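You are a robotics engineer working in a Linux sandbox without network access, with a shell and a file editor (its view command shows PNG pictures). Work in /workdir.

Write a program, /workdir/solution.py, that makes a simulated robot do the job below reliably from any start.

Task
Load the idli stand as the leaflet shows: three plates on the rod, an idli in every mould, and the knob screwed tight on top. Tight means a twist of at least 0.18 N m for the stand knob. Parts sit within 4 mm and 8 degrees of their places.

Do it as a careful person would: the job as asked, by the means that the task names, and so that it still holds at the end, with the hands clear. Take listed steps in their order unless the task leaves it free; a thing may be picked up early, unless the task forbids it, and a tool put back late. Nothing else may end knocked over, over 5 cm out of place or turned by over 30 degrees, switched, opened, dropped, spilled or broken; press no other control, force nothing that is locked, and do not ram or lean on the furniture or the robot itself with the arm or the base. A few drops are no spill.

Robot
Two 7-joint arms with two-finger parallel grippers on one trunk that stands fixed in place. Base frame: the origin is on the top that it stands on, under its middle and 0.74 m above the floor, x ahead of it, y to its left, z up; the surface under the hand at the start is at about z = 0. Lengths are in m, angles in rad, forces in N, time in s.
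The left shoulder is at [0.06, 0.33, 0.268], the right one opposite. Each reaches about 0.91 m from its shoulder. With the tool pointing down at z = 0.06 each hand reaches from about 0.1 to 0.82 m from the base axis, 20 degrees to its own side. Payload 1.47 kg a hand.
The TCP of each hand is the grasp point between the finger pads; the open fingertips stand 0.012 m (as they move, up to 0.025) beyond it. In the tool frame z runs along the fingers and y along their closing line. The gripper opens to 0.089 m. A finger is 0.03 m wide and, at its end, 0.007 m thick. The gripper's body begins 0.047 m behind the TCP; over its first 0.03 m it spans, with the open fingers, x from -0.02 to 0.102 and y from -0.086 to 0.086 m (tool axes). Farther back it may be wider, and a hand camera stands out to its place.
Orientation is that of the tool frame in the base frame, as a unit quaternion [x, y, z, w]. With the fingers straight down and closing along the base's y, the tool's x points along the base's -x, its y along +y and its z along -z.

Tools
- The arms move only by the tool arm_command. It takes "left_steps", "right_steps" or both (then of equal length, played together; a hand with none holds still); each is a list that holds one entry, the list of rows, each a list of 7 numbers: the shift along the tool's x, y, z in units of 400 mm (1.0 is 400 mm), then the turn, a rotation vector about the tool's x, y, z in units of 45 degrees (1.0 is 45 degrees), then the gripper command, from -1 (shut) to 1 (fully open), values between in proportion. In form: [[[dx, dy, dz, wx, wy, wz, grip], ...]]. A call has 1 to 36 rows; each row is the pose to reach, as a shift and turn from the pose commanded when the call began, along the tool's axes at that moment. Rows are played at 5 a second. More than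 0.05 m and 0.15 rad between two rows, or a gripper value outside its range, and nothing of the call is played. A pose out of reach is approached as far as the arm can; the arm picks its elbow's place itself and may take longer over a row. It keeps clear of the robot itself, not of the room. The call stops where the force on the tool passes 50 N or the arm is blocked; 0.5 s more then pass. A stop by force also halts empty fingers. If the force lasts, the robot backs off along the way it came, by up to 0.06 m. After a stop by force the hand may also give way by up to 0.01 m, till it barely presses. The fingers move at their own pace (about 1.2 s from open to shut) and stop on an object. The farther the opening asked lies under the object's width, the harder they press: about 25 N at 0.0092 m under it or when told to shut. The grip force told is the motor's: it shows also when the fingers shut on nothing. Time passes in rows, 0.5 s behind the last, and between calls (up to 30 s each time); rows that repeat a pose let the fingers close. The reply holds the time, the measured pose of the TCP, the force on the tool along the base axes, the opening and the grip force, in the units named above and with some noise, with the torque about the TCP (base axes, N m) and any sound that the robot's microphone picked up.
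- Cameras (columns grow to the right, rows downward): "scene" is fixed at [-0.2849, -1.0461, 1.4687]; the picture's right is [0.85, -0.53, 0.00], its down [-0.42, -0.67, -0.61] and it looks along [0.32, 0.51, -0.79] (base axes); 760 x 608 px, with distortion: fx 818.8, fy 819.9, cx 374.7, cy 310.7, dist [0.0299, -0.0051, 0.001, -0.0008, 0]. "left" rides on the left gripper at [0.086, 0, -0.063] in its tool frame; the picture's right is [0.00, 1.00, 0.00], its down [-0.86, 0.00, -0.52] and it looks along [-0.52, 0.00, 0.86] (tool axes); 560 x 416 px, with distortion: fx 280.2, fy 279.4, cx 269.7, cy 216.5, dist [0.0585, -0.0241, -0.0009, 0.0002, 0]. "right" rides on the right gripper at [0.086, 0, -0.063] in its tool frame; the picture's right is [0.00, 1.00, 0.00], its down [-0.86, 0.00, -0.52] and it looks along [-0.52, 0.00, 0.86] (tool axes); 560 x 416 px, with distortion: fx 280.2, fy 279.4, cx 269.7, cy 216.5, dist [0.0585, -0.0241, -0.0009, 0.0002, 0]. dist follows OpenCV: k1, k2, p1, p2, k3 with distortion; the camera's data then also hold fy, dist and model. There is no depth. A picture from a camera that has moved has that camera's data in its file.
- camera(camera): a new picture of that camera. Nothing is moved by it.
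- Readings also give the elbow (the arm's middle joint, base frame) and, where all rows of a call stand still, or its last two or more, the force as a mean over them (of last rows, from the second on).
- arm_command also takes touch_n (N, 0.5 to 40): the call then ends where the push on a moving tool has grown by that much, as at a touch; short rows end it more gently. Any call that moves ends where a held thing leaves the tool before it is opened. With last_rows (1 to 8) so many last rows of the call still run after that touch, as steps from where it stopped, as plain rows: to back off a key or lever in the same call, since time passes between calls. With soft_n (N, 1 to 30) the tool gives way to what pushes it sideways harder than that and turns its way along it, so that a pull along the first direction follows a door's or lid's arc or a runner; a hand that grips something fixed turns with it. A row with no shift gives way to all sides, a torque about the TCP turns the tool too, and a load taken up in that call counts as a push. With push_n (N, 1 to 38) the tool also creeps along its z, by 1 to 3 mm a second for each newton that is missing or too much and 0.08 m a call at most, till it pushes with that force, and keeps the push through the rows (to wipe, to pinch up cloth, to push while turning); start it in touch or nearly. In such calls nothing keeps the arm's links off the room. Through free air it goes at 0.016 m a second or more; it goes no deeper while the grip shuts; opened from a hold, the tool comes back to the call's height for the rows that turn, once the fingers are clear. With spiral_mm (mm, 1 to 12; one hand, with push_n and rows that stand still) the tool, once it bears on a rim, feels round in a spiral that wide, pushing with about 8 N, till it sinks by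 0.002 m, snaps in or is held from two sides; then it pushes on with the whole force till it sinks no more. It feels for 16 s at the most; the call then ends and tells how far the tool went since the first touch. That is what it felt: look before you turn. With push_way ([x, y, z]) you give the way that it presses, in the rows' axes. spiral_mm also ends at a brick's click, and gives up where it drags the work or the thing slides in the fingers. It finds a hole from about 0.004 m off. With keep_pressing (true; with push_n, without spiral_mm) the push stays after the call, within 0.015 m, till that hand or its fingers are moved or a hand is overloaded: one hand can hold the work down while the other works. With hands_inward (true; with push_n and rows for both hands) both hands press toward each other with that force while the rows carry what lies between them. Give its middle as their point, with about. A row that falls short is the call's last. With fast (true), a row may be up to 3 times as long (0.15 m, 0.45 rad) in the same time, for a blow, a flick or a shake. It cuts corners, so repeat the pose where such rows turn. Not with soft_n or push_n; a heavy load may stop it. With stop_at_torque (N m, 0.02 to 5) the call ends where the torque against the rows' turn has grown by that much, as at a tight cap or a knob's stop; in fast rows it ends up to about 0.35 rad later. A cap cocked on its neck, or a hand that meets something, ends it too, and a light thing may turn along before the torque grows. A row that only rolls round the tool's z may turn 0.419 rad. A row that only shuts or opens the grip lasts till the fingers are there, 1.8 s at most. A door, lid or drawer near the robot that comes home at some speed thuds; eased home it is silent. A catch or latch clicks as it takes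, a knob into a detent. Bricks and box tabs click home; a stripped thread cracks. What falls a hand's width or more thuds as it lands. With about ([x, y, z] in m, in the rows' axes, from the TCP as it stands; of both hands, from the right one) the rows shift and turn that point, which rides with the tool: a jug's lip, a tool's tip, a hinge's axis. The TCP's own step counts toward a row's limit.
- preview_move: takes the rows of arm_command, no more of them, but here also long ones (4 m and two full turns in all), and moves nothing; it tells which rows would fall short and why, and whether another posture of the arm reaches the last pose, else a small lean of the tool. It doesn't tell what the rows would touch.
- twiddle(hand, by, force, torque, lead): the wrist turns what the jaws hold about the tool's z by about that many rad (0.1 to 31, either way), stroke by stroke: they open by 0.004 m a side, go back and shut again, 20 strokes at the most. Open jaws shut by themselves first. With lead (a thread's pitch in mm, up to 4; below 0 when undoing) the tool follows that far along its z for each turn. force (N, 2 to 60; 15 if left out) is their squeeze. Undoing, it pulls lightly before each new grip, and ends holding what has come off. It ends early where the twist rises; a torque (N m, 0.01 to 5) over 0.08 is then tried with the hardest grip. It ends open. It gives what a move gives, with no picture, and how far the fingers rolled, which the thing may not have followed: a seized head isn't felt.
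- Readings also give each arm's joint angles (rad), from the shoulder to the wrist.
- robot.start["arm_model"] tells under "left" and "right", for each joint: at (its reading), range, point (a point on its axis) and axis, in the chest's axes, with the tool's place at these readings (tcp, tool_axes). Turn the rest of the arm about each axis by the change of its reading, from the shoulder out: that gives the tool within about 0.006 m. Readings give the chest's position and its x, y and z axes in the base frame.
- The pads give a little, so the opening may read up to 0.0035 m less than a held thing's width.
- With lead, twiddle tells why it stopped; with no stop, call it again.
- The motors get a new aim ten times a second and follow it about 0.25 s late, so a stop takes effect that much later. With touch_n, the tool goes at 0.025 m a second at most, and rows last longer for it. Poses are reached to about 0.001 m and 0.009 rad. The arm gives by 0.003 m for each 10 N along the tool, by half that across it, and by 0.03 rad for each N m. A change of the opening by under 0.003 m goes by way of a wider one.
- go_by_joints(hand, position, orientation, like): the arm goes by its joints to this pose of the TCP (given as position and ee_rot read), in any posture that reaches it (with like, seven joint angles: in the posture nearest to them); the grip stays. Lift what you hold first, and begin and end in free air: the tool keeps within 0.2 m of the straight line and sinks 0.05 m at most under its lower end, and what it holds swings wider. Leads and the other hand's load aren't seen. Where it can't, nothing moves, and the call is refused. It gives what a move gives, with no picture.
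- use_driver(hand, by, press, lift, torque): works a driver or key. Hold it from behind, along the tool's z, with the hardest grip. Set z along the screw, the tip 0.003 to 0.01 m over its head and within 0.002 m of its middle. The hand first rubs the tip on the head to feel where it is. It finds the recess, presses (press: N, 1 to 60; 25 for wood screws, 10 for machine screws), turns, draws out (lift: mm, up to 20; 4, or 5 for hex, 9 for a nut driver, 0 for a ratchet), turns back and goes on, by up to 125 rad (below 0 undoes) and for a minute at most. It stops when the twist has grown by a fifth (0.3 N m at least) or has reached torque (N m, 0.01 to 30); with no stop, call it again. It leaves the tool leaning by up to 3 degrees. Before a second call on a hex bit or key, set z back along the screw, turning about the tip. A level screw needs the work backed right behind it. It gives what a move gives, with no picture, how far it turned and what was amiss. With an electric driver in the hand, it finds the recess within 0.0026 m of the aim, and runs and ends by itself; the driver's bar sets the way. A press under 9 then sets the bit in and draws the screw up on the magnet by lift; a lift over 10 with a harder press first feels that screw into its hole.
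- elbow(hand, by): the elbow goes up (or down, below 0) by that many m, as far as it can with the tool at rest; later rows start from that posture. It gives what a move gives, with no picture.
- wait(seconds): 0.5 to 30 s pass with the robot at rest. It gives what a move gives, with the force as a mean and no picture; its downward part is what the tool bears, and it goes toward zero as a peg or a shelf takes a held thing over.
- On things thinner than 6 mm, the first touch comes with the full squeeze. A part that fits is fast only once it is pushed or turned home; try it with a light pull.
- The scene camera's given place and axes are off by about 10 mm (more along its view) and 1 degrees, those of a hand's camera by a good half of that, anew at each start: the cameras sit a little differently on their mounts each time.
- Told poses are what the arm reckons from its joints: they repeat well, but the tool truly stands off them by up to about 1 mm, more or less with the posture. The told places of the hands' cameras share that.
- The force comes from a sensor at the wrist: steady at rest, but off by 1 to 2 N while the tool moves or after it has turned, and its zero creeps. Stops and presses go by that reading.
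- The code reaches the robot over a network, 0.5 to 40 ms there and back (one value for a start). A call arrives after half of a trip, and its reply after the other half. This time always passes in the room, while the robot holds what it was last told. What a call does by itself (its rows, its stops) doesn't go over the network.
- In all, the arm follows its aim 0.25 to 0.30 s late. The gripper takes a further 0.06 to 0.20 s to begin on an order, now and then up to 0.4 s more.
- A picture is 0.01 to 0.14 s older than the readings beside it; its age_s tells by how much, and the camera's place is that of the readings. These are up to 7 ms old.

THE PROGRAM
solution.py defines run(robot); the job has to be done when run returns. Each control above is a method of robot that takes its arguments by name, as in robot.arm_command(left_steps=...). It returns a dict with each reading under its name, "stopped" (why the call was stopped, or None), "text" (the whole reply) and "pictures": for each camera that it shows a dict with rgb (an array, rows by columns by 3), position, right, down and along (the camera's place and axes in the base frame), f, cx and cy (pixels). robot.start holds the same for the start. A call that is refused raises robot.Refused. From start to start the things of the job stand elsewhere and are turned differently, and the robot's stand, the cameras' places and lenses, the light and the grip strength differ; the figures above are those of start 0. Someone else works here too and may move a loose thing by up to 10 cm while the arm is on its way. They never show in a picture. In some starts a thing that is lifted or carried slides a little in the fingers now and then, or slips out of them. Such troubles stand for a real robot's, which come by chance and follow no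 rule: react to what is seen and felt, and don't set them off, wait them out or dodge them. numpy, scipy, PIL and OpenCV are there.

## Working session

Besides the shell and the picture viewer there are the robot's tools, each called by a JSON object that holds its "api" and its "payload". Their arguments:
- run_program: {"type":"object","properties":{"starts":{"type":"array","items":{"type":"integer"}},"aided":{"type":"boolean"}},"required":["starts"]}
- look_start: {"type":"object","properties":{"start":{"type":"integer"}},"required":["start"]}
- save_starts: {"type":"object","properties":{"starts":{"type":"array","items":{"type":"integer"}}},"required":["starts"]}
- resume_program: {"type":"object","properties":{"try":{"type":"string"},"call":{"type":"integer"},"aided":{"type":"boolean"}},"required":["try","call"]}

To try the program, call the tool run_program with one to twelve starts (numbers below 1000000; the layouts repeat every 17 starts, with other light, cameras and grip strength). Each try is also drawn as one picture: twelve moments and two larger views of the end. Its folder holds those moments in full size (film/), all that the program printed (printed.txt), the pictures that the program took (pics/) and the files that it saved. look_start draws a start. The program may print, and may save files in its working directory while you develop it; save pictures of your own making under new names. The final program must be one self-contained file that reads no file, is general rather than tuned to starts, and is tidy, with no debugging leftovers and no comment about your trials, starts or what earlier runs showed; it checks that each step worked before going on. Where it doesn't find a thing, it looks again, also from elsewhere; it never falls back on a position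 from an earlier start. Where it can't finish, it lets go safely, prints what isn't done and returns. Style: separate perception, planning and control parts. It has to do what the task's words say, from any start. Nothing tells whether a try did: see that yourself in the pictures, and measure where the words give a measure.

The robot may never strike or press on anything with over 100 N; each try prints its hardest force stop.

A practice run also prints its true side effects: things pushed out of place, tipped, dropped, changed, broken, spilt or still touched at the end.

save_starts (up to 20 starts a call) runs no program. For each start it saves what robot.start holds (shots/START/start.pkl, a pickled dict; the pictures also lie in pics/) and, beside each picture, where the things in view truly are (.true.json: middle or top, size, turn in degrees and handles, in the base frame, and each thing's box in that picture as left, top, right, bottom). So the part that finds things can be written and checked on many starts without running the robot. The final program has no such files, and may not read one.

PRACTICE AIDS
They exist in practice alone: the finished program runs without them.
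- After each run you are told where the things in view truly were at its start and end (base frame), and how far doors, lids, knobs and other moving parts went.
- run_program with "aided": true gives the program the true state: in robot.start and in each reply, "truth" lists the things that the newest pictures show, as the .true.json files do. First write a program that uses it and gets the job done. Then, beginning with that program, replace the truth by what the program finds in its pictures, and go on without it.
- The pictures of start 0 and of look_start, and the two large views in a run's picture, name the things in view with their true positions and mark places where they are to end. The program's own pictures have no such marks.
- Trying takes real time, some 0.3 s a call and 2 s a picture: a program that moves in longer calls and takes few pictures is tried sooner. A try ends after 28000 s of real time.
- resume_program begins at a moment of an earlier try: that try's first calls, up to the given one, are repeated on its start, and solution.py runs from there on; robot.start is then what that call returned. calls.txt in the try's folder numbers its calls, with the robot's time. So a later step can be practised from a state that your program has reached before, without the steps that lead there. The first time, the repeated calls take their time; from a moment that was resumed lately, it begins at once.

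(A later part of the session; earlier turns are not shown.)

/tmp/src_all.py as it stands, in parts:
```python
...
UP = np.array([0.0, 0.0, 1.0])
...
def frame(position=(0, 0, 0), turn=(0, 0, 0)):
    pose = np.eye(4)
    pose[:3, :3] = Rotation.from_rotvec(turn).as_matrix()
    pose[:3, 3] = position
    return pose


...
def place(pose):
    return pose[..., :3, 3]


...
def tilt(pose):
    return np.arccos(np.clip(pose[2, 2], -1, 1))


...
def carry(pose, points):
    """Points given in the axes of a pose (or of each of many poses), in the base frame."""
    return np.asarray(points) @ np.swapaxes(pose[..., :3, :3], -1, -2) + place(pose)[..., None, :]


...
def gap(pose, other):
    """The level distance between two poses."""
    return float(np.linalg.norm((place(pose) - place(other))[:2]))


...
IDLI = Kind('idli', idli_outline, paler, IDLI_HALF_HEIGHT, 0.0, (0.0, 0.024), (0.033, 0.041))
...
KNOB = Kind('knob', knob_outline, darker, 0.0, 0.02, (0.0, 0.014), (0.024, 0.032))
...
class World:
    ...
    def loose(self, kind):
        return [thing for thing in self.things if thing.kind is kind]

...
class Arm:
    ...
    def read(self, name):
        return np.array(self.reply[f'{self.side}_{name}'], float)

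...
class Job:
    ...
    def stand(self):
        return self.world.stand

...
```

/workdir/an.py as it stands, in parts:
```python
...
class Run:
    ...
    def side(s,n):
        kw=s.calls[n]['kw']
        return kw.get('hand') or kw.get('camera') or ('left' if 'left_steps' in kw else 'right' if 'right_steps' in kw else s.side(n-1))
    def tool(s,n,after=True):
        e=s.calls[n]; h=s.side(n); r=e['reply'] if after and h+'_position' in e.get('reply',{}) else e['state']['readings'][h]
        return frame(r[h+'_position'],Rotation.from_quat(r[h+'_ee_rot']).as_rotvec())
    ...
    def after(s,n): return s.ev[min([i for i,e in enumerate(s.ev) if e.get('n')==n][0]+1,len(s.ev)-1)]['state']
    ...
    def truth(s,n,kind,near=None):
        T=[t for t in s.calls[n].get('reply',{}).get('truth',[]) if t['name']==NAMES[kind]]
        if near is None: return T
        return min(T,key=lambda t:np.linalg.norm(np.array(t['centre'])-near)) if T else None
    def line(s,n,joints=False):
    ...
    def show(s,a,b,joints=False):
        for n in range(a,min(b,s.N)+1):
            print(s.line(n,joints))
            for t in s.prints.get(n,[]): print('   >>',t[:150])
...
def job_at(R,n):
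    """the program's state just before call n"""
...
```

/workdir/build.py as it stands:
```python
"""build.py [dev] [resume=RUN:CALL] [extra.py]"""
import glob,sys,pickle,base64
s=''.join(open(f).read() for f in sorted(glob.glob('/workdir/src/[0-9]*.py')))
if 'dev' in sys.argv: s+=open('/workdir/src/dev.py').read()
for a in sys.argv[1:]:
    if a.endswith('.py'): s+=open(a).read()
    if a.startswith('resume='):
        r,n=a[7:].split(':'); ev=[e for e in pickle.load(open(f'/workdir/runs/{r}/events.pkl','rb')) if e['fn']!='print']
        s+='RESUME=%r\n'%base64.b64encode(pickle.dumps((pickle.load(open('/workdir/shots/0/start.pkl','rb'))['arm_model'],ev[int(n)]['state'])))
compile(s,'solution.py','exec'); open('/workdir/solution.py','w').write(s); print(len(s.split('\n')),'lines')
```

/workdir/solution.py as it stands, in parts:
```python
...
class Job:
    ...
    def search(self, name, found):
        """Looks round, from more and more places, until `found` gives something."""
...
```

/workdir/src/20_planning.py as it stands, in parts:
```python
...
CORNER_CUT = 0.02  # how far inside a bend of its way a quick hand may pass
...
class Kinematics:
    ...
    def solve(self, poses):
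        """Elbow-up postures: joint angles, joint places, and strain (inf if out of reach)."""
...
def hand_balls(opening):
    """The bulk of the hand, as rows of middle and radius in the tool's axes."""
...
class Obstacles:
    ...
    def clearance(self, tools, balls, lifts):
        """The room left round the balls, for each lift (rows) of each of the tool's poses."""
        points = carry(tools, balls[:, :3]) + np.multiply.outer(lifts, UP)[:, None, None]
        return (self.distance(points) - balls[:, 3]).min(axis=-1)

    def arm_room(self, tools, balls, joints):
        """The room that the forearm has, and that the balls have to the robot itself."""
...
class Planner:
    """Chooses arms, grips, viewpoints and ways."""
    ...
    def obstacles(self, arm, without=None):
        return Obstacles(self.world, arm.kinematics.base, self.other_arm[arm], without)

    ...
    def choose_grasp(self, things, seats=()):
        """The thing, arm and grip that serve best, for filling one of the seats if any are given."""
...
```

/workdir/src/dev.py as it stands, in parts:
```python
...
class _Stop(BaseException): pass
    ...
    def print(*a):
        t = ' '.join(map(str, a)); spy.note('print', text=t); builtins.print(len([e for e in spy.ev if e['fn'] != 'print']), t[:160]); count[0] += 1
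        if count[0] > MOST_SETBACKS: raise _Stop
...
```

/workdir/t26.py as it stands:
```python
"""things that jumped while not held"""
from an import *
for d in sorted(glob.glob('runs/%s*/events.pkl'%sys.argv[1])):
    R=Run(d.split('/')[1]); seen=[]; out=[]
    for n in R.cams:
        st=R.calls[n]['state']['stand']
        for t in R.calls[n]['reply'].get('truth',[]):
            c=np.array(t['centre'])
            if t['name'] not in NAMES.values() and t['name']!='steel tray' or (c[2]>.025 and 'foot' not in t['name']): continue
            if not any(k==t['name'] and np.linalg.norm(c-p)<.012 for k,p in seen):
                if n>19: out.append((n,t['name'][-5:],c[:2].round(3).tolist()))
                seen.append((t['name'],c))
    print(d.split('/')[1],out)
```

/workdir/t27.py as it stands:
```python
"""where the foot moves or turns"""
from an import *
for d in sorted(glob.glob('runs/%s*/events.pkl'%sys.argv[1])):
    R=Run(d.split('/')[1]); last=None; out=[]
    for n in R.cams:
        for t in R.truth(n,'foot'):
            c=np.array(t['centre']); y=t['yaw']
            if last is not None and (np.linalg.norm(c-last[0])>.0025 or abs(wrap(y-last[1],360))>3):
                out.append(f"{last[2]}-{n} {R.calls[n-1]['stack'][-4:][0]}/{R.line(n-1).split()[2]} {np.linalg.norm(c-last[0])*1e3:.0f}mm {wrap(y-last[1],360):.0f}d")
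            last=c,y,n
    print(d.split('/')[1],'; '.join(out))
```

```bash
cd /workdir; cat > x_room.py <<'E'
_foreseen=Planner.foreseen
Planner.foreseen=lambda self,things,margin:_foreseen(self,things,margin+0.022)
E
python3 build.py dev x_room.py
```

```text
2260 lines
```

{"api": "run_program", "payload": {"starts": [157,158,159,161], "aided": true}}

```text
start 157: the program ran to its end; ended at 766 s after 390 calls; force stops 0; side effects: none; picture: runs/028_start157/film.png
truly, at the start (base frame, m): idli stand foot middle [0.245, 0.203, 0.072], turned 160.0 degrees; idli plate middle [0.245, 0.426, 0.019], turned -84.0 degrees; frozen idli middle [0.418, 0.267, 0.013], turned -67.0 degrees; frozen idli middle [0.132, -0.117, 0.013], turned 102.0 degrees; frozen idli middle [0.338, -0.27, 0.013], turned -119.0 degrees; idli plate middle [0.594, 0.436, 0.019], turned -83.0 degrees; frozen idli middle [0.495, 0.121, 0.013], turned -31.0 degrees; frozen idli middle [0.206, -0.25, 0.013], turned -168.0 degrees; frozen idli middle [0.277, -0.116, 0.017], turned -174.0 degrees; idli plate middle [0.387, 0.652, 0.019], turned 68.0 degrees; frozen idli middle [0.493, -0.248, 0.013], turned 101.0 degrees; frozen idli middle [0.446, -0.168, 0.017], turned -90.0 degrees; stand knob middle [0.382, 0.356, 0.015], turned 0.0 degrees; idli stand leaflet middle [0.662, 0.044, 0.133], turned -88.0 degrees; steel tray middle [0.368, -0.09, 0.005], turned -90.0 degrees
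truly, at the end (base frame, m): idli stand foot middle [0.246, 0.202, 0.072], turned 157.0 degrees; idli plate middle [0.246, 0.202, 0.077], turned -143.0 degrees; frozen idli middle [0.2, 0.196, 0.036], turned -159.0 degrees; frozen idli middle [0.229, 0.16, 0.074], turned -76.0 degrees; idli plate middle [0.246, 0.203, 0.115], turned -83.0 degrees; frozen idli middle [0.293, 0.207, 0.074], turned -50.0 degrees; frozen idli middle [0.2, 0.196, 0.112], turned 175.0 degrees; frozen idli middle [0.275, 0.165, 0.112], turned -144.0 degrees; idli plate middle [0.246, 0.202, 0.039], turned 158.0 degrees; frozen idli middle [0.274, 0.167, 0.036], turned -77.0 degrees; frozen idli middle [0.264, 0.245, 0.112], turned 44.0 degrees; stand knob middle [0.246, 0.202, 0.149], turned -85.0 degrees
388 The knob has taken 0.29 N m.
388 The stand is loaded and its knob is tight.

start 158: the program ran to its end; ended at 755 s after 401 calls; force stops 0; side effects: none; picture: runs/028_start158/film.png
truly, at the start (base frame, m): idli stand foot middle [0.318, -0.02, 0.072], turned -90.0 degrees; idli plate middle [0.239, 0.22, 0.019], turned -113.0 degrees; frozen idli middle [0.271, -0.201, 0.017], turned 47.0 degrees; frozen idli middle [0.422, -0.503, 0.013], turned -166.0 degrees; frozen idli middle [0.522, -0.461, 0.013], turned 67.0 degrees; idli plate middle [0.525, 0.184, 0.019], turned -42.0 degrees; frozen idli middle [0.45, -0.008, 0.013], turned 101.0 degrees; frozen idli middle [0.266, -0.501, 0.013], turned -168.0 degrees; frozen idli middle [0.329, -0.362, 0.017], turned 25.0 degrees; idli plate middle [0.406, 0.477, 0.019], turned 89.0 degrees; frozen idli middle [0.446, -0.212, 0.017], turned -90.0 degrees; frozen idli middle [0.424, -0.294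, 0.017], turned -76.0 degrees; frozen idli middle [0.459, -0.099, 0.013], turned -52.0 degrees; stand knob middle [0.161, -0.139, 0.015], turned 178.0 degrees; steel tray middle [0.368, -0.29, 0.005], turned -90.0 degrees; idli stand leaflet middle [0.66, -0.162, 0.133], turned -93.0 degrees
truly, at the end (base frame, m): idli stand foot middle [0.316, -0.019, 0.072], turned -95.0 degrees; idli plate middle [0.317, -0.019, 0.077], turned -154.0 degrees; frozen idli middle [0.343, 0.019, 0.112], turned 41.0 degrees; frozen idli middle [0.27, -0.014, 0.036], turned -140.0 degrees; frozen idli middle [0.291, -0.057, 0.074], turned 120.0 degrees; idli plate middle [0.316, -0.019, 0.115], turned -94.0 degrees; frozen idli middle [0.336, -0.061, 0.036], turned -129.0 degrees; frozen idli middle [0.338, -0.062, 0.112], turned -84.0 degrees; frozen idli middle [0.296, 0.023, 0.074], turned 64.0 degrees; idli plate middle [0.317, -0.019, 0.039], turned 25.0 degrees; frozen idli middle [0.269, -0.016, 0.112], turned -110.0 degrees; frozen idli middle [0.364, -0.022, 0.074], turned -66.0 degrees; stand knob middle [0.316, -0.019, 0.149], turned 160.0 degrees; star die middle [0.318, 0.94, 0.026], turned -90.0 degrees; parts holder middle [0.358, 0.94, 0.02], turned -90.0 degrees
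400 The knob has taken 0.29 N m.
400 The stand is loaded and its knob is tight.

start 159: the program ran to its end; ended at 787 s after 413 calls; force stops 0; side effects: none; picture: runs/028_start159/film.png
truly, at the start (base frame, m): idli stand foot middle [0.223, -0.008, 0.072], turned 9.0 degrees; idli plate middle [0.291, 0.179, 0.019], turned -88.0 degrees; frozen idli middle [0.337, -0.136, 0.013], turned -92.0 degrees; frozen idli middle [0.181, -0.399, 0.013], turned 162.0 degrees; frozen idli middle [0.342, -0.453, 0.013], turned 61.0 degrees; idli plate middle [0.526, 0.18, 0.019], turned -68.0 degrees; frozen idli middle [0.368, -0.212, 0.017], turned -90.0 degrees; frozen idli middle [0.368, -0.32, 0.017], turned -13.0 degrees; frozen idli middle [0.42, -0.027, 0.013], turned 145.0 degrees; idli plate middle [0.37, 0.484, 0.019], turned -90.0 degrees; frozen idli middle [0.446, -0.212, 0.017], turned -90.0 degrees; frozen idli middle [0.47, -0.293, 0.017], turned 44.0 degrees; frozen idli middle [0.162, -0.216, 0.013], turned 147.0 degrees; stand knob middle [0.486, -0.105, 0.015], turned -26.0 degrees; steel tray middle [0.368, -0.29, 0.005], turned -90.0 degrees; idli stand leaflet middle [0.673, -0.182, 0.133], turned -90.0 degrees
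truly, at the end (base frame, m): idli stand foot middle [0.223, -0.005, 0.072], turned 7.0 degrees; idli plate middle [0.222, -0.005, 0.115], turned -111.0 degrees; frozen idli middle [0.26, 0.025, 0.112], turned -113.0 degrees; idli plate middle [0.223, -0.005, 0.039], turned -113.0 degrees; frozen idli middle [0.229, -0.052, 0.112], turned -75.0 degrees; idli plate middle [0.223, -0.005, 0.077], turned -173.0 degrees; frozen idli middle [0.179, 0.012, 0.112], turned -91.0 degrees; frozen idli middle [0.217, 0.043, 0.074], turned 173.0 degrees; stand knob middle [0.223, -0.005, 0.149], turned -40.0 degrees
411 The knob has taken 0.29 N m.
411 The stand is loaded and its knob is tight.

start 161: the program ran to its end; ended at 814 s after 435 calls; force stops 0; side effects: none; picture: runs/028_start161/film.png
truly, at the start (base frame, m): idli stand foot middle [0.346, -0.044, 0.072], turned 1.0 degrees; idli plate middle [0.226, 0.202, 0.019], turned -175.0 degrees; frozen idli middle [0.458, -0.211, 0.017], turned 51.0 degrees; idli plate middle [0.477, 0.206, 0.019], turned 78.0 degrees; frozen idli middle [0.371, -0.296, 0.017], turned -174.0 degrees; frozen idli middle [0.258, -0.481, 0.013], turned 80.0 degrees; idli plate middle [0.328, 0.434, 0.019], turned 82.0 degrees; frozen idli middle [0.209, -0.11, 0.013], turned -53.0 degrees; frozen idli middle [0.491, 0.005, 0.013], turned -5.0 degrees; frozen idli middle [0.47, -0.377, 0.017], turned 151.0 degrees; stand knob middle [0.226, -0.014, 0.015], turned -124.0 degrees; steel tray middle [0.368, -0.29, 0.005], turned -90.0 degrees; idli stand leaflet middle [0.655, -0.16, 0.133], turned -94.0 degrees
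truly, at the end (base frame, m): idli stand foot middle [0.345, -0.044, 0.072], turned -1.0 degrees; idli plate middle [0.345, -0.044, 0.115], turned 119.0 degrees; frozen idli middle [0.303, -0.066, 0.074], turned 20.0 degrees; frozen idli middle [0.304, -0.019, 0.112], turned 93.0 degrees; frozen idli middle [0.344, -0.091, 0.112], turned 83.0 degrees; idli plate middle [0.346, -0.044, 0.077], turned 59.0 degrees; frozen idli middle [0.345, -0.091, 0.036], turned -85.0 degrees; frozen idli middle [0.387, -0.021, 0.112], turned -94.0 degrees; frozen idli middle [0.346, 0.004, 0.074], turned 152.0 degrees; idli plate middle [0.346, -0.044, 0.039], turned -1.0 degrees; frozen idli middle [0.386, -0.021, 0.036], turned -70.0 degrees; frozen idli middle [0.305, -0.02, 0.036], turned -127.0 degrees; frozen idli middle [0.384, -0.067, 0.074], turned -164.0 degrees; stand knob middle [0.345, -0.044, 0.149], turned 165.0 degrees
121 idli 3 of plate 1: the fingers did not shut on the idli
433 The knob has taken 0.28 N m.
433 The stand is loaded and its knob is tight.
```

```bash
cd /workdir; python3 t26.py 028; python3 t27.py 028; cat > /tmp/a.py <<'E'
from an import *
for d in sorted(glob.glob('runs/028*/events.pkl')):
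    R=Run(d.split('/')[1]); print(d.split('/')[1])
    for n in R.calls:
        if 'set_aside' in R.calls[n]['stack'] and ('lower' in R.calls[n]['stack']): print('  ',R.line(n)[:110])
E
python3 -c "import sys; sys.path.insert(0,'.'); exec(open('/tmp/a.py').read())"; cat chk.py | head -30; python3 chk.py 02[78] 2>&1 | cut -c1-220 | tail -30
```

```text
028_start157 []
028_start158 []
028_start159 [(23, 'plate', [0.426, 0.499])]
028_start161 [(125, ' idli', [0.185, -0.066])]
028_start157 
028_start158 
028_start159 
028_start161 
028_start157
028_start158
028_start159
028_start161
"""idli offsets/tilts (truth at each inspection of a full plate), feel tries, plate turns"""
from an import *
for name in sys.argv[1:]:
    R=Run(name); o={}; 
    for n in R.cams:
        if R.calls[n]['stack'][-2]=='inspect' and n<R.N and len(R.stand(n+1).filled)==3:
            st=R.stand(n+1); P=R.truth(n,'plate',place(st.top)+UP*.019); seats=carry(frame(np.array(P['centre'])-UP*.019,UP*np.radians(P['yaw']+30)),SEATS)
            T=[R.truth(n,'idli',s) for s in seats]; o[len(st.turns)]=' '.join(f"{np.linalg.norm(t['centre']-s)*1e3:.1f}/{t['tilt']}" for t,s in zip(T,seats))
    feel=[sum(1 for e in R.calls.values() if 'feel_for_rod' in e['stack'] and 'lower' in e['stack'] and k in e['stack']) for k in('add_plate','add_knob')]
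    print(name,' | '.join(o.values()),'feel',feel,'turns',np.degrees(np.array(R.stand(R.N).turns)-LEAFLET_TURNS[:len(R.stand(R.N).turns)]),'cpu',round(sum(e['cpu'] for e in R.ev)),round(max(e['cpu'] for e in R.ev),1))
Traceback (most recent call last):
  File "/workdir/chk.py", line 4, in <module>
    R=Run(name); o={};
  File "/workdir/an.py", line 7, in __init__
    s.dir=sorted(glob.glob(f'/workdir/runs/*{name}'))[-1]; s.ev=pickle.load(open(s.dir+'/events.pkl','rb'))
          ~~~~~~~~~~~~~~~~~~~~~~~~~~~~~~~~~~~~~~~~~~~^^^^
IndexError: list index out of range
```

```bash
cd /workdir; cat build.py; grep -n stack src/dev.py; cat > /tmp/a.py <<'E'
from an import *
for d in sorted(glob.glob('runs/028*/events.pkl')):
    R=Run(d.split('/')[1]); print(d.split('/')[1])
    for n in R.calls:
        if 'put_back' in R.calls[n]['stack'] : print('  ',R.line(n)[:110])
E
python3 -c "import sys; sys.path.insert(0,'.'); exec(open('/tmp/a.py').read())"; python3 chk.py $(ls runs | grep -E '^02[678]' | grep -v 026_start148) 2>&1 | cut -c1-220
```

```text
"""build.py [dev] [resume=RUN:CALL] [extra.py]"""
import glob,sys,pickle,base64
s=''.join(open(f).read() for f in sorted(glob.glob('/workdir/src/[0-9]*.py')))
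if 'dev' in sys.argv: s+=open('/workdir/src/dev.py').read()
for a in sys.argv[1:]:
    if a.endswith('.py'): s+=open(a).read()
    if a.startswith('resume='):
        r,n=a[7:].split(':'); ev=[e for e in pickle.load(open(f'/workdir/runs/{r}/events.pkl','rb')) if e['fn']!='print']
        s+='RESUME=%r\n'%base64.b64encode(pickle.dumps((pickle.load(open('/workdir/shots/0/start.pkl','rb'))['arm_model'],ev[int(n)]['state'])))
compile(s,'solution.py','exec'); open('/workdir/solution.py','w').write(s); print(len(s.split('\n')),'lines')
17:        f, stack = _sys._getframe(2), []
18:        while f: stack.append(f.f_code.co_name); f = f.f_back
19:        stack = stack[:stack.index('run')][::-1] if 'run' in stack else []
20:        e = dict(fn=fn, stack=stack, state=s.state(), cpu=_tm.process_time() - s.cpu, **kw); s.ev.append(e); return e
028_start157
028_start158
028_start159
028_start161
026_start140 1.8/2 1.5/2 2.2/3 | 1.0/1 1.2/1 0.9/1 | 1.3/1 2.2/1 2.1/3 feel [3, 7] turns [-0.15 -0.26 -0.01] cpu 44 2.3
026_start143 0.6/0 2.1/3 0.8/0 | 0.7/1 2.2/3 1.2/1 | 1.9/3 0.1/1 1.7/3 feel [3, 7] turns [-0.31  0.14 -0.27] cpu 62 4.9
026_start144 0.8/2 0.8/1 0.1/0 | 1.5/2 0.7/1 1.5/2 | 1.5/1 0.1/1 2.2/3 feel [3, 1] turns [-0.17 -0.12 -0.24] cpu 50 2.3
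026_start145 0.8/1 1.3/1 2.8/3 | 1.5/1 1.5/3 1.6/2 | 1.4/2 0.6/1 0.6/1 feel [4, 21] turns [ 0.62 -0.08  0.05] cpu 62 2.3
026_start146 0.3/1 0.4/1 0.9/1 | 1.1/1 1.3/1 0.8/1 | 0.9/0 1.8/3 1.9/3 feel [3, 1] turns [ 0.28 -0.2   0.3 ] cpu 47 2.1
026_start147 0.9/2 0.8/1 0.6/1 | 0.6/1 1.1/2 0.3/2 | 2.0/2 1.2/2 1.6/2 feel [3, 1] turns [0.03 0.15 0.22] cpu 42 2.2
026_start149 0.2/1 2.0/3 1.2/2 | 1.9/3 0.7/2 0.7/1 | 1.8/3 0.2/1 0.3/1 feel [3, 4] turns [-0.07  0.16  0.11] cpu 50 4.6
027_start145 1.0/0 0.2/0 1.9/4 | 1.4/1 1.7/2 0.6/1 | 0.2/1 1.1/2 0.4/1 feel [3, 4] turns [1.03 0.31 0.02] cpu 57 2.5
027_start148 0.9/2 0.6/1 0.9/0 | 1.3/1 1.2/1 0.9/1 | 0.6/1 1.4/2 0.8/1 feel [4, 1] turns [-0.15  0.01  0.16] cpu 50 3.2
027_start151 0.4/1 0.5/2 1.2/2 | 2.5/3 1.1/1 0.6/1 | 0.7/1 1.2/2 1.3/2 feel [6, 1] turns [0.1  0.47 0.03] cpu 58 2.1
027_start152 1.0/2 0.5/1 1.3/1 | 0.9/2 1.9/2 0.3/0 | 1.6/3 1.9/3 0.7/2 feel [3, 1] turns [ 0.53 -0.06  0.15] cpu 49 2.3
027_start153 1.6/2 0.6/0 0.1/1 | 0.1/1 1.5/1 1.5/3 | 2.2/3 1.6/2 0.8/1 feel [3, 1] turns [ 0.39 -0.34  0.24] cpu 47 2.3
027_start154 0.9/1 2.0/3 0.4/0 | 0.7/1 1.1/3 1.2/1 | 1.0/1 0.6/1 2.4/3 feel [4, 1] turns [ 0.16 -0.04 -0.03] cpu 48 2.5
027_start155 0.8/1 1.1/1 0.5/2 | 1.6/3 0.8/1 1.9/2 | 1.7/3 1.4/2 0.7/2 feel [3, 3] turns [-0.23  0.01  0.3 ] cpu 54 2.3
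027_start156 2.2/3 0.8/1 1.3/0 | 0.3/1 0.8/1 1.3/3 | 1.2/2 1.9/2 0.2/1 feel [5, 1] turns [ 0.1  -0.2  -0.59] cpu 48 2.6
028_start157 0.9/1 1.5/3 1.3/3 | 2.1/2 1.4/2 1.6/1 | 1.1/1 1.1/2 0.9/2 feel [4, 1] turns [ 0.07 -0.55  0.14] cpu 52 2.7
028_start158 1.3/1 0.8/1 0.3/1 | 0.4/1 0.4/1 0.3/1 | 1.2/1 1.4/1 1.2/2 feel [3, 1] turns [-0.03  0.24  0.14] cpu 50 2.8
028_start159 0.5/1 1.5/2 1.2/1 | 0.7/1 2.0/3 1.8/2 | 0.1/1 1.4/2 0.4/2 feel [10, 1] turns [ 0.15  0.19 -0.09] cpu 55 2.6
028_start161 0.3/1 0.3/0 0.2/1 | 1.1/2 1.2/3 1.3/3 | 1.0/1 1.1/1 0.8/2 feel [3, 1] turns [-0.04 -0.12  0.08] cpu 56 2.3
```

```bash
cd /workdir; cat > /tmp/a.py <<'E'
from an import *
R=Run('028_start159')
for n in R.calls:
    s=R.calls[n]['stack']
    if 'thread_plate' in s and ('feel_for_rod' in s and 'lower' in s or n in R.cams):
        if n in R.cams:
            h=R.side(n); H=R.after(n)['loads'][h][1]; P=R.tool(n)@H; k=R.truth(n,'plate',place(P)+UP*.019); f=R.truth(n,'foot',place(P))
            print('   ',n,'tilt %.1f'%np.degrees(tilt(P)),k['tilt'],'err',(carry(P,[UP*.019])[0]-k['centre'])*1e3,'| stand err',f and (R.after(n)['stand'][0][:2,3]-f['centre'][:2])*1e3)
        else: print(R.line(n)[:120])
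E
python3 -c "import sys; sys.path.insert(0,'.'); exec(open('/tmp/a.py').read())"
```

```text
    59 tilt 0.3 0 err [0.46 0.36 0.39] | stand err [-0.28  0.83]
    61 tilt 0.3 1 err [0.21 0.57 0.07] | stand err [-0.16  0.81]
    63 tilt 0.3 0 err [ 0.1   0.77 -0.1 ] | stand err [-0.16  0.81]
66 L feel_for_rod/lower t128 p231.0,-6.2,162.9 h-179/-31 o17.5 F-0,-0,-1 Mz0.00
    151 tilt 0.2 0 err [ 0.4   0.34 -0.21] | stand err [0.61 1.01]
    153 tilt 0.2 0 err [ 0.08 -0.03 -0.46] | stand err [1.45 0.32]
    155 tilt 0.3 0 err [-0.49 -0.31  0.05] | stand err [1.45 0.32]
157 L feel_for_rod/lower t318 p231.1,-7.1,160.9 h177/-31 o17.9 F-0,0,-1 Mz0.00
    224 tilt 0.2 0 err [-0.63 -0.04  0.54] | stand err [-1.04  0.03]
    226 tilt 0.3 1 err [-0.4   0.57  0.4 ] | stand err [0.45 1.01]
    228 tilt 0.2 0 err [-0.3  -0.38  0.29] | stand err [0.45 1.01]
232 R feel_for_rod/lower t453 p232.2,-6.9,186.2 h176/-31 o17.1 F-0,-1,-0 Mz0.00 STOP touch
233 R feel_for_rod/lower t454 p232.7,-7.0,186.5 h176/-31 o17.1 F-0,-1,-0 Mz0.01 STOP touch
234 R feel_for_rod/lower t456 p232.6,-7.0,186.3 h176/-31 o17.1 F-1,-1,-0 Mz0.01 STOP touch
    236 tilt 0.1 0 err [0.06 0.02 0.76] | stand err [0.45 1.01]
238 R feel_for_rod/lower t459 p236.9,-6.1,188.8 h176/-31 o17.1 F-0,0,1 Mz0.03 STOP touch
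    240 tilt 0.5 1 err [0.02 0.25 0.98] | stand err [0.45 1.01]
244 R feel_for_rod/lower t465 p234.9,-4.5,188.5 h176/-31 o17.1 F-0,0,1 Mz0.03 STOP touch
    246 tilt 0.2 0 err [ 0.05 -0.06  0.91] | stand err [0.45 1.01]
250 R feel_for_rod/lower t470 p230.9,-3.8,188.7 h176/-31 o17.1 F0,-0,0 Mz-0.02 STOP touch
    252 tilt 0.1 0 err [-0.53 -0.42  0.47] | stand err [0.45 1.01]
256 R feel_for_rod/lower t475 p230.4,-6.7,185.9 h176/-31 o17.1 F1,-1,-2 Mz0.04 STOP touch
257 R feel_for_rod/lower t479 p230.7,-6.9,162.8 h176/-31 o17.1 F0,-0,-1 Mz-0.01
```

```bash
cd /workdir; cat > x_room.py <<'E'
_todo=[KNOB,IDLI,IDLI]
def _cc(self):
    while _todo:
        for t in sorted(self.world.loose(_todo[0]),key=lambda t:gap(t.pose,self.world.stand.pose)):
            with suppress(Setback): return self.choose_grasp([t])
        _todo.pop(0)
    raise GiveUp
Planner.choose_clearing=_cc
_sa=Job.set_aside
def _sa2(self,g): _sa(self,g); _todo.pop(0)
Job.set_aside=_sa2
E
python3 build.py dev x_room.py
```

```text
2269 lines
```

{"api": "run_program", "payload": {"starts": [8,10,12,16], "aided": true}}

```text
start 8: the program ran to its end; ended at 161 s after 80 calls; force stops 0; side effects: none; picture: runs/029_start8/film.png
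truly, at the start (base frame, m): idli stand foot middle [0.346, -0.044, 0.072], turned 1.0 degrees; idli plate middle [0.226, 0.202, 0.019], turned -175.0 degrees; frozen idli middle [0.116, -0.091, 0.013], turned -9.0 degrees; frozen idli middle [0.458, -0.211, 0.017], turned 51.0 degrees; frozen idli middle [0.171, -0.464, 0.013], turned -20.0 degrees; idli plate middle [0.477, 0.206, 0.019], turned 78.0 degrees; frozen idli middle [0.371, -0.296, 0.017], turned -174.0 degrees; frozen idli middle [0.144, -0.207, 0.013], turned -78.0 degrees; frozen idli middle [0.258, -0.481, 0.013], turned 80.0 degrees; idli plate middle [0.328, 0.434, 0.019], turned 82.0 degrees; frozen idli middle [0.209, -0.11, 0.013], turned -53.0 degrees; frozen idli middle [0.491, 0.005, 0.013], turned -5.0 degrees; frozen idli middle [0.47, -0.377, 0.017], turned 151.0 degrees; stand knob middle [0.226, -0.014, 0.015], turned -124.0 degrees; idli stand leaflet middle [0.655, -0.16, 0.133], turned -94.0 degrees; steel tray middle [0.368, -0.29, 0.005], turned -90.0 degrees
truly, at the end (base frame, m): idli stand foot middle [0.346, -0.044, 0.072], turned 1.0 degrees; idli plate middle [0.226, 0.202, 0.019], turned -175.0 degrees; frozen idli middle [0.116, -0.091, 0.013], turned -9.0 degrees; frozen idli middle [0.458, -0.211, 0.017], turned 51.0 degrees; frozen idli middle [0.171, -0.464, 0.013], turned -20.0 degrees; idli plate middle [0.477, 0.206, 0.019], turned 78.0 degrees; frozen idli middle [0.371, -0.296, 0.017], turned -174.0 degrees; frozen idli middle [0.144, -0.207, 0.013], turned -78.0 degrees; frozen idli middle [0.258, -0.481, 0.013], turned 80.0 degrees; idli plate middle [0.328, 0.434, 0.019], turned 82.0 degrees; frozen idli middle [0.21, -0.151, 0.013], turned 83.0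 degrees; frozen idli middle [0.491, 0.005, 0.013], turned -5.0 degrees; frozen idli middle [0.47, -0.377, 0.017], turned 151.0 degrees; stand knob middle [0.186, -0.014, 0.015], turned 147.0 degrees
79 Not done: plate 1, idli 1 of plate 1, idli 2 of plate 1, idli 3 of plate 1, plate 2, idli 1 of plate 2, idli 2 of plate 2, idli 3 of plate 2, plate 3, idli 1 of

start 10: the program ran to its end; ended at 158 s after 79 calls; force stops 0; side effects: none; picture: runs/029_start10/film.png
truly, at the start (base frame, m): idli stand foot middle [0.338, -0.04, 0.072], turned -88.0 degrees; idli plate middle [0.269, 0.175, 0.019], turned -108.0 degrees; frozen idli middle [0.29, -0.212, 0.017], turned -90.0 degrees; frozen idli middle [0.178, -0.295, 0.013], turned 155.0 degrees; frozen idli middle [0.184, -0.097, 0.013], turned 124.0 degrees; idli plate middle [0.521, 0.174, 0.019], turned -59.0 degrees; frozen idli middle [0.368, -0.212, 0.017], turned -90.0 degrees; frozen idli middle [0.374, -0.351, 0.017], turned -106.0 degrees; frozen idli middle [0.189, -0.437, 0.013], turned 122.0 degrees; idli plate middle [0.331, 0.433, 0.019], turned -55.0 degrees; frozen idli middle [0.514, -0.264, 0.015], turned 126.0 degrees; frozen idli middle [0.475, -0.082, 0.013], turned -59.0 degrees; frozen idli middle [0.382, -0.468, 0.013], turned 149.0 degrees; stand knob middle [0.213, 0.005, 0.015], turned 159.0 degrees; steel tray middle [0.368, -0.29, 0.005], turned -90.0 degrees; idli stand leaflet middle [0.67, -0.187, 0.133], turned -88.0 degrees
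truly, at the end (base frame, m): idli stand foot middle [0.338, -0.04, 0.072], turned -88.0 degrees; idli plate middle [0.269, 0.175, 0.019], turned -108.0 degrees; frozen idli middle [0.29, -0.212, 0.017], turned -90.0 degrees; frozen idli middle [0.178, -0.295, 0.013], turned 155.0 degrees; frozen idli middle [0.185, -0.097, 0.013], turned 79.0 degrees; idli plate middle [0.521, 0.174, 0.019], turned -59.0 degrees; frozen idli middle [0.368, -0.212, 0.017], turned -90.0 degrees; frozen idli middle [0.374, -0.351, 0.017], turned -106.0 degrees; frozen idli middle [0.189, -0.437, 0.013], turned 122.0 degrees; idli plate middle [0.331, 0.433, 0.019], turned -55.0 degrees; frozen idli middle [0.514, -0.264, 0.015], turned 126.0 degrees; frozen idli middle [0.516, -0.123, 0.013], turned -104.0 degrees; frozen idli middle [0.382, -0.468, 0.013], turned 149.0 degrees; stand knob middle [0.173, 0.045, 0.015], turned 115.0 degrees
78 Not done: plate 1, idli 1 of plate 1, idli 2 of plate 1, idli 3 of plate 1, plate 2, idli 1 of plate 2, idli 2 of plate 2, idli 3 of plate 2, plate 3, idli 1 of

start 12: the program ran to its end; ended at 161 s after 79 calls; force stops 0; side effects: none; picture: runs/029_start12/film.png
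truly, at the start (base frame, m): idli stand foot middle [0.35, -0.136, 0.072], turned 78.0 degrees; idli plate middle [0.231, 0.078, 0.019], turned -21.0 degrees; frozen idli middle [0.486, -0.204, 0.013], turned -101.0 degrees; frozen idli middle [0.286, -0.307, 0.017], turned 92.0 degrees; frozen idli middle [0.258, -0.589, 0.013], turned -73.0 degrees; idli plate middle [0.555, 0.093, 0.019], turned -90.0 degrees; frozen idli middle [0.368, -0.312, 0.017], turned -90.0 degrees; frozen idli middle [0.136, -0.462, 0.013], turned 78.0 degrees; frozen idli middle [0.409, -0.573, 0.013], turned 103.0 degrees; idli plate middle [0.394, 0.323, 0.019], turned 165.0 degrees; frozen idli middle [0.168, -0.264, 0.013], turned -141.0 degrees; frozen idli middle [0.469, -0.367, 0.017], turned -41.0 degrees; frozen idli middle [0.392, -0.468, 0.017], turned 88.0 degrees; stand knob middle [0.481, -0.024, 0.015], turned 171.0 degrees; steel tray middle [0.368, -0.39, 0.005], turned -90.0 degrees; idli stand leaflet middle [0.663, -0.266, 0.133], turned -88.0 degrees
truly, at the end (base frame, m): idli stand foot middle [0.304, -0.183, 0.072], turned 74.0 degrees; idli plate middle [0.231, 0.078, 0.019], turned -21.0 degrees; frozen idli middle [0.486, -0.204, 0.013], turned -101.0 degrees; frozen idli middle [0.327, -0.388, 0.017], turned 47.0 degrees; frozen idli middle [0.258, -0.589, 0.013], turned -73.0 degrees; idli plate middle [0.555, 0.093, 0.019], turned -90.0 degrees; frozen idli middle [0.407, -0.391, 0.017], turned -135.0 degrees; frozen idli middle [0.136, -0.462, 0.013], turned 78.0 degrees; frozen idli middle [0.409, -0.573, 0.013], turned 103.0 degrees; idli plate middle [0.394, 0.323, 0.019], turned 165.0 degrees; frozen idli middle [0.168, -0.264, 0.013], turned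 -141.0 degrees; frozen idli middle [0.469, -0.367, 0.017], turned -41.0 degrees; frozen idli middle [0.392, -0.468, 0.017], turned 88.0 degrees; stand knob middle [0.482, -0.024, 0.015], turned 171.0 degrees; star die middle [0.318, 0.84, 0.026], turned -90.0 degrees; parts holder middle [0.358, 0.84, 0.02], turned -90.0 degrees
78 Not done: plate 1, idli 1 of plate 1, idli 2 of plate 1, idli 3 of plate 1, plate 2, idli 1 of plate 2, idli 2 of plate 2, idli 3 of plate 2, plate 3, idli 1 of

start 16: the program ran to its end; ended at 158 s after 78 calls; force stops 0; side effects: none; picture: runs/029_start16/film.png
truly, at the start (base frame, m): idli stand foot middle [0.289, -0.002, 0.072], turned -86.0 degrees; idli plate middle [0.195, 0.191, 0.019], turned -93.0 degrees; frozen idli middle [0.189, -0.405, 0.013], turned 94.0 degrees; frozen idli middle [0.29, -0.29, 0.017], turned -90.0 degrees; frozen idli middle [0.467, -0.127, 0.013], turned -101.0 degrees; idli plate middle [0.499, 0.189, 0.019], turned -42.0 degrees; frozen idli middle [0.161, -0.096, 0.013], turned -116.0 degrees; frozen idli middle [0.371, -0.474, 0.013], turned -75.0 degrees; frozen idli middle [0.143, -0.245, 0.013], turned 41.0 degrees; idli plate middle [0.387, 0.464, 0.019], turned 146.0 degrees; frozen idli middle [0.515, -0.039, 0.013], turned -179.0 degrees; frozen idli middle [0.297, -0.124, 0.013], turned 72.0 degrees; frozen idli middle [0.514, -0.309, 0.015], turned 27.0 degrees; stand knob middle [0.41, 0.026, 0.015], turned -53.0 degrees; steel tray middle [0.368, -0.29, 0.005], turned -90.0 degrees; idli stand leaflet middle [0.662, -0.15, 0.133], turned -90.0 degrees
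truly, at the end (base frame, m): idli stand foot middle [0.289, -0.002, 0.072], turned -86.0 degrees; idli plate middle [0.195, 0.191, 0.019], turned -93.0 degrees; frozen idli middle [0.189, -0.405, 0.013], turned 94.0 degrees; frozen idli middle [0.29, -0.29, 0.017], turned -90.0 degrees; frozen idli middle [0.467, -0.127, 0.013], turned -101.0 degrees; idli plate middle [0.499, 0.189, 0.019], turned -42.0 degrees; frozen idli middle [0.122, -0.096, 0.013], turned -75.0 degrees; frozen idli middle [0.371, -0.474, 0.013], turned -75.0 degrees; frozen idli middle [0.143, -0.245, 0.013], turned 41.0 degrees; idli plate middle [0.387, 0.464, 0.019], turned 146.0 degrees; frozen idli middle [0.515, -0.039, 0.013], turned -179.0 degrees; frozen idli middle [0.336, -0.244, 0.017], turned 27.0 degrees; frozen idli middle [0.514, -0.309, 0.015], turned 27.0 degrees; stand knob middle [0.451, 0.026, 0.015], turned -9.0 degrees; star die middle [0.318, 0.94, 0.026], turned -90.0 degrees; parts holder middle [0.358, 0.94, 0.02], turned -90.0 degrees
77 Not done: plate 1, idli 1 of plate 1, idli 2 of plate 1, idli 3 of plate 1, plate 2, idli 1 of plate 2, idli 2 of plate 2, idli 3 of plate 2, plate 3, idli 1 of
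```

```bash
cd /workdir; python3 t27.py 029; cat > /tmp/a.py <<'E'
from an import *
for name in ('029_start12','026_start148','027_start148'):
    R=Run(name); print(name,[(n,t['centre'][:2],t['yaw'],t.get('tilt')) for n in R.cams[:14] for t in R.truth(n,'foot')])
    n=[n for n in R.calls if 'calibrate' in R.calls[n]['stack']][0]
    R.show(n-1,n+3,True)
    j=job_at(R,n); arm=j.arms[R.side(n)=='right']
    e=R.calls[n]; rows=np.array(e['kw'][arm.side+'_steps'][0]); T0=R.tool(n,False)
    T=np.array([T0@frame(r[:3]*.4,r[3:6]*np.pi/4) for r in rows]); ob=j.planner.obstacles(arm); B=hand_balls(.089); q,Jn,c=arm.kinematics.solve(T)
    print(' | '.join(f"{(place(t)*1e3).round().astype(int)} {round(cl*1e3)} {round(ar*1e3)}" for t,cl,ar in list(zip(T,ob.clearance(T,B,[0.])[0],ob.arm_room(T,B,Jn)))[10:]))
E
python3 -c "import sys; sys.path.insert(0,'.'); exec(open('/tmp/a.py').read())"
```

```text
029_start10 
029_start12 20-23 glide/calibrate/travel 66mm -4d
029_start16 
029_start8 
029_start12 [(6, [0.35, -0.136], 78.0, 0), (9, [0.35, -0.136], 78.0, 0), (12, [0.35, -0.136], 78.0, 0), (15, [0.35, -0.136], 78.0, 0), (18, [0.35, -0.136], 78.0, 0), (20, [0.35, -0.136], 78.0, 0), (23, [0.304, -0.183], 74.0, 0), (25, [0.304, -0.183], 74.0, 0), (27, [0.304, -0.183], 74.0, 0), (29, [0.304, -0.183], 74.0, 0), (31, [0.304, -0.183], 74.0, 0), (34, [0.304, -0.183], 74.0, 0), (37, [0.304, -0.183], 74.0, 0), (39, [0.304, -0.183], 74.0, 0)]
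20 L look/look_at_load PIC
21 L park/travel t43 p283.6,720.0,379.8 h60/-3 o89.0 F0,-2,-1 Mz0.01 q-0.63,-0.14,-0.38,1.76,-0.05,1.46,0.04
22 R calibrate/travel t49 p240.3,59.6,165.5 h-75/0 o89.0 F0,-1,0 Mz-0.05 q0.44,-0.07,0.69,2.29,0.07,0.91,2.39
23 R look/look_at_load PIC
24 R calibrate/travel t53 p275.0,100.4,207.5 h30/-0 o89.0 F0,-1,-0 Mz-0.04 q0.42,0.07,0.70,2.04,-0.06,1.04,0.63

026_start148 [(6, [0.35, -0.135], 78.0, 0), (9, [0.35, -0.135], 78.0, 0), (11, [0.35, -0.135], 78.0, 0), (14, [0.35, -0.135], 78.0, 0), (17, [0.35, -0.135], 78.0, 0), (20, [0.35, -0.135], 78.0, 0), (23, [0.306, -0.186], 77.0, 0), (25, [0.306, -0.186], 77.0, 0), (27, [0.306, -0.186], 77.0, 0), (29, [0.306, -0.186], 77.0, 0), (31, [0.306, -0.186], 77.0, 0), (34, [0.306, -0.186], 77.0, 0), (37, [0.306, -0.186], 77.0, 0), (40, [0.306, -0.186], 77.0, 0)]
20 L look/look_at_load PIC
21 L park/travel t40 p283.9,720.2,380.6 h60/-3 o88.8 F1,-0,0 Mz0.04 q-0.50,-0.14,-0.50,1.75,-0.07,1.47,0.06
22 R calibrate/travel t46 p237.6,59.9,160.9 h-75/-0 o88.8 F1,-1,0 Mz0.04 q0.39,-0.06,0.74,2.30,0.05,0.90,2.41
23 R look/look_at_load PIC
24 R calibrate/travel t50 p267.3,102.7,207.2 h30/-0 o88.8 F1,-2,0 Mz0.05 q0.38,0.07,0.76,2.04,-0.05,1.04,0.64

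027_start148 [(6, [0.35, -0.135], 78.0, 0), (9, [0.35, -0.135], 78.0, 0), (11, [0.35, -0.135], 78.0, 0), (14, [0.35, -0.135], 78.0, 0), (17, [0.35, -0.135], 78.0, 0), (19, [0.35, -0.135], 78.0, 0), (22, [0.35, -0.135], 78.0, 0), (24, [0.35, -0.135], 78.0, 0), (26, [0.35, -0.135], 78.0, 0), (28, [0.35, -0.135], 78.0, 0), (30, [0.35, -0.135], 78.0, 0), (34, [0.35, -0.135], 78.0, 0), (37, [0.35, -0.135], 78.0, 0), (39, [0.35, -0.135], 78.0, 0)]
19 L look/look_at_load PIC
20 L park/travel t38 p284.3,720.2,379.1 h60/-3 o88.8 F0,-1,-0 Mz0.04 q-0.62,-0.13,-0.40,1.75,-0.05,1.47,0.04
21 R calibrate/travel t44 p233.2,59.3,160.6 h-75/-0 o88.8 F1,-2,0 Mz0.04 q0.38,-0.07,0.76,2.31,0.07,0.90,2.40
22 R look/look_at_load PIC
23 R calibrate/travel t48 p266.3,103.5,208.0 h30/-0 o88.8 F1,-2,0 Mz0.05 q0.37,0.07,0.78,2.04,-0.06,1.05,0.65
```

```bash
cd /workdir; cat > /tmp/a.py <<'E'
from an import *
for name,n in (('029_start12',22),('026_start148',22),('027_start148',21)):
    R=Run(name); print(name)
    j=job_at(R,n); arm=j.arms[R.side(n)=='right']
    e=R.calls[n]; rows=np.array(e['kw'][arm.side+'_steps'][0]); T0=R.tool(n,False)
    T=np.array([T0@frame(r[:3]*.4,r[3:6]*np.pi/4) for r in rows]); ob=j.planner.obstacles(arm); B=hand_balls(.089); q,Jn,c=arm.kinematics.solve(T)
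    print(' | '.join(f"{(place(t)*1e3).round().astype(int)} {round(cl*1e3)} {round(ar*1e3)}" for t,cl,ar in list(zip(T,ob.clearance(T,B,[0.])[0],ob.arm_room(T,B,Jn)))[10:]))
E
python3 -c "import sys; sys.path.insert(0,'.'); exec(open('/tmp/a.py').read())"; python3 t26.py 0 2>/dev/null | grep -v '\[\]' | cut -c1-200 | awk '{split($1,a,"start"); print a[2]%17, $0}' | grep -v -E '^[0-9]+ 02[1349]' | sort -n | head -60
```

```text
029_start12
[ 493 -421  208] 92 302 | [ 498 -382  208] 85 300 | [ 500 -342  208] 82 295 | [ 499 -302  208] 82 291 | [ 493 -263  208] 85 288 | [ 485 -224  208] 91 279 | [ 473 -186  208] 81 271 | [ 457 -149  208] 59 266 | [ 438 -114  208] 50 265 | [416 -81 208] 50 265 | [391 -50 208] 60 265 | [369 -27 185] 67 246 | [344  -4 164] 82 231 | [312  19 163] 87 202 | [279  41 163] 103 165 | [243  58 163] 112 129 | [243  58 163] 112 129
026_start148
[ 487 -444  178] 95 305 | [ 494 -406  178] 87 299 | [ 499 -367  178] 82 296 | [ 499 -329  178] 80 288 | [ 496 -290  178] 80 273 | [ 490 -252  178] 84 259 | [ 481 -215  178] 91 249 | [ 468 -178  178] 63 241 | [ 453 -143  178] 35 236 | [ 434 -110  178] 22 235 | [412 -78 178] 21 235 | [389 -50 167] 32 225 | [363 -24 163] 62 224 | [334   2 163] 81 229 | [303  24 163] 88 192 | [269  44 163] 105 156 | [235  60 163] 111 122 | [235  60 163] 111 122
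027_start148
[ 487 -443  178] 95 305 | [ 495 -406  178] 87 299 | [ 499 -367  178] 81 296 | [ 499 -329  178] 79 288 | [ 497 -290  178] 80 273 | [ 491 -252  178] 84 259 | [ 481 -215  178] 91 249 | [ 468 -178  178] 63 241 | [ 453 -143  178] 35 236 | [ 434 -109  178] 23 235 | [412 -77 178] 21 235 | [389 -50 167] 32 225 | [363 -23 163] 62 224 | [334   2 163] 81 229 | [303  24 163] 88 192 | [269  44 163] 105 156 | [235  61 163] 111 122 | [235  61 163] 111 122
0 016_start102 [(243, ' foot', [0.274, -0.063]), (292, 'plate', [0.281, 0.183]), (360, ' idli', [0.356, -0.328])]
2 025_start138 [(170, ' idli', [0.266, -0.466])]
3 020_start122 [(102, ' idli', [0.317, -0.462]), (146, ' idli', [0.186, 0.132])]
4 016_start106 [(106, ' idli', [0.264, -0.326])]
6 014_start108 [(20, 'plate', [0.529, 0.265])]
6 025_start142 [(49, 'plate', [0.52, 0.261])]
6 028_start159 [(23, 'plate', [0.426, 0.499])]
7 016_start109 [(49, ' tray', [0.368, -0.49]), (317, ' idli', [0.099, -0.571])]
7 019_start126 [(26, 'plate', [0.202, -0.112]), (38, ' tray', [0.368, -0.49]), (281, 'plate', [0.195, -0.063])]
7 020_start126 [(24, ' tray', [0.368, -0.49]), (271, ' idli', [0.125, -0.413])]
7 025_start143 [(64, ' tray', [0.368, -0.49])]
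7 026_start143 [(50, 'plate', [0.546, 0.158]), (65, ' tray', [0.368, -0.49])]
8 025_start144 [(25, 'plate', [0.435, 0.262])]
8 026_start144 [(50, 'plate', [0.375, 0.461]), (238, ' foot', [0.338, -0.027])]
8 028_start161 [(125, ' idli', [0.185, -0.066])]
9 018_start111 [(443, ' idli', [0.588, -0.456])]
9 027_start145 [(198, ' idli', [0.536, -0.352])]
10 019_start129 [(49, 'plate', [0.399, 0.368])]
11 019_start130 [(300, ' idli', [0.204, -0.198])]
12 018_start114 [(49, ' tray', [0.368, -0.39])]
12 020_start131 [(53, ' tray', [0.368, -0.39]), (154, 'plate', [0.516, 0.094])]
12 026_start148 [(23, ' foot', [0.306, -0.186]), (50, ' tray', [0.368, -0.39])]
12 027_start148 [(50, ' tray', [0.368, -0.39])]
13 018_start115 [(92, ' idli', [0.372, -0.465])]
13 020_start132 [(127, ' idli', [0.198, -0.081])]
14 019_start116 [(40, ' tray', [0.333, -0.329])]
14 020_start116 [(51, ' tray', [0.333, -0.329])]
14 020_start133 [(61, ' tray', [0.334, -0.328])]
15 027_start151 [(91, ' idli', [0.489, -0.399])]
```

```bash
cd /workdir; python3 build.py; python3 - <<'E'
import ast,re,collections
s=open('solution.py').read(); t=ast.parse(s)
words=collections.Counter(re.findall(r'[A-Za-z_]\w*',s))
names=set()
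for n in ast.walk(t):
    if isinstance(n,(ast.FunctionDef,ast.ClassDef)): names.add(n.name)
    if isinstance(n,ast.Name) and isinstance(n.ctx,ast.Store): names.add(n.id)
    if isinstance(n,ast.Attribute) and isinstance(n.ctx,ast.Store): names.add(n.attr)
    if isinstance(n,ast.alias): names.add(n.asname or n.name)
    if isinstance(n,ast.arg): names.add(n.arg)
print('once:',[n for n in names if words[n]<2])
for f in ast.walk(t):
    if isinstance(f,ast.FunctionDef):
        st={n.id for n in ast.walk(f) if isinstance(n,ast.Name) and isinstance(n.ctx,ast.Store)}|{a.arg for a in f.args.args}
        ld={n.id for n in ast.walk(f) if isinstance(n,ast.Name) and isinstance(n.ctx,ast.Load)}
        if st-ld-{'_','self'}: print(f.name,st-ld-{'_','self'})
for i,l in enumerate(s.split('\n'),1):
    if len(l)>100: print(i,len(l),l.strip()[:110])
print([ (i,l) for i,l in enumerate(s.split('\n'),1) if re.search(r'truth|open\(|pickle|debug|TODO|start \d',l)])
E
```

```text
2196 lines
once: ['LEAFLET_DEPTH']
576 101 return view.share(view.pale, carry(pose, 0.88 * outline + 0.12 * outline.mean(axis=0)))[0] < 0.45
612 103 if pose is None and view.calibrated and free > 0.6 and level.in_view > 0.55 and level.match < 0.85:
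727 101 for layer, patch in ((pale * (1 - bare), sheet), (bare, before), (bare, beside)))
803 102 and self.measure(view, shifted(top, (place(fit.pose) - place(top)) * [1, 1, 0]))):
832 101 fit = fit_outline(view, IDLI_ON_STEEL, frame(point), slack(0.02, height), search)
865 102 return place(fit.pose)[2] - STACK_TOP if fit.good() and has_dark_rim(view, fit.pose) else None
1007 101 angles = angles + step * np.minimum(1, 0.5 / (np.abs(step).max(1, keepdims=True) + 1e-9))
1075 104 return tools, np.array([tilt(relative(hold, tipped(hold))) for hold in relative(tools, thing.pose)])
1081 101 finger = [(x, half + 0.0035, tip - z, 0.004) for x in (-0.011, 0, 0.011) for z in (0.002, 0.014)]
1199 102 np.linalg.norm(turn_of(change)) / turn, 1e-6) for change in changes])
1276 101 """The thing, arm and grip that serve best, for filling one of the seats if any are given."""
1309 103 """A grasp on a part that the full stand would leave no room to grip; None if there is none."""
1325 104 tools = np.array([turned(seat, UP * turn) for turn in turns]) @ np.linalg.inv(arm.load.hold)
1335 102 tools = np.array([tool_frame(target, heading, pitch) @ frame(-CAMERA_PLACE - distance * sight)
1404 103 """The arm that can turn the upright knob farthest at a time, its first pose and that angle."""
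1411 102 costs = self.rate(arm, shifted(tools, -UP * 0.008), body[body[:, 2] < -0.04], 0.04, 0.004)
1414 102 cost = costs[first:first + count + 1].max() + 30 / (count * pace) + 3 * arm.parked
1422 102 """Poses that lift a load off the table, after drawing it out from under what overhangs it."""
1646 101 return self._play(np.outer(np.arange(1, count + 1) / count, [*shift, 0, 0, angle]), **guards)
1669 101 if np.linalg.norm(self.kinematics.forward(self.angles[None])[1][0, 3] - highest) > tolerance:
2019 103 self.feel_for_rod(arm, arm.load.nearest(arm.pose, shelf()), FEELING_PATTERN[:7] * 0.003, 0.018)
2089 101 return arm.load.tool_for(shifted(turned(self.stand.seat(mould), UP * turn), UP * height))
2183 102 """Turns on in small steps while the torque grows, up to the aimed one; gives what it felt."""
[]
```

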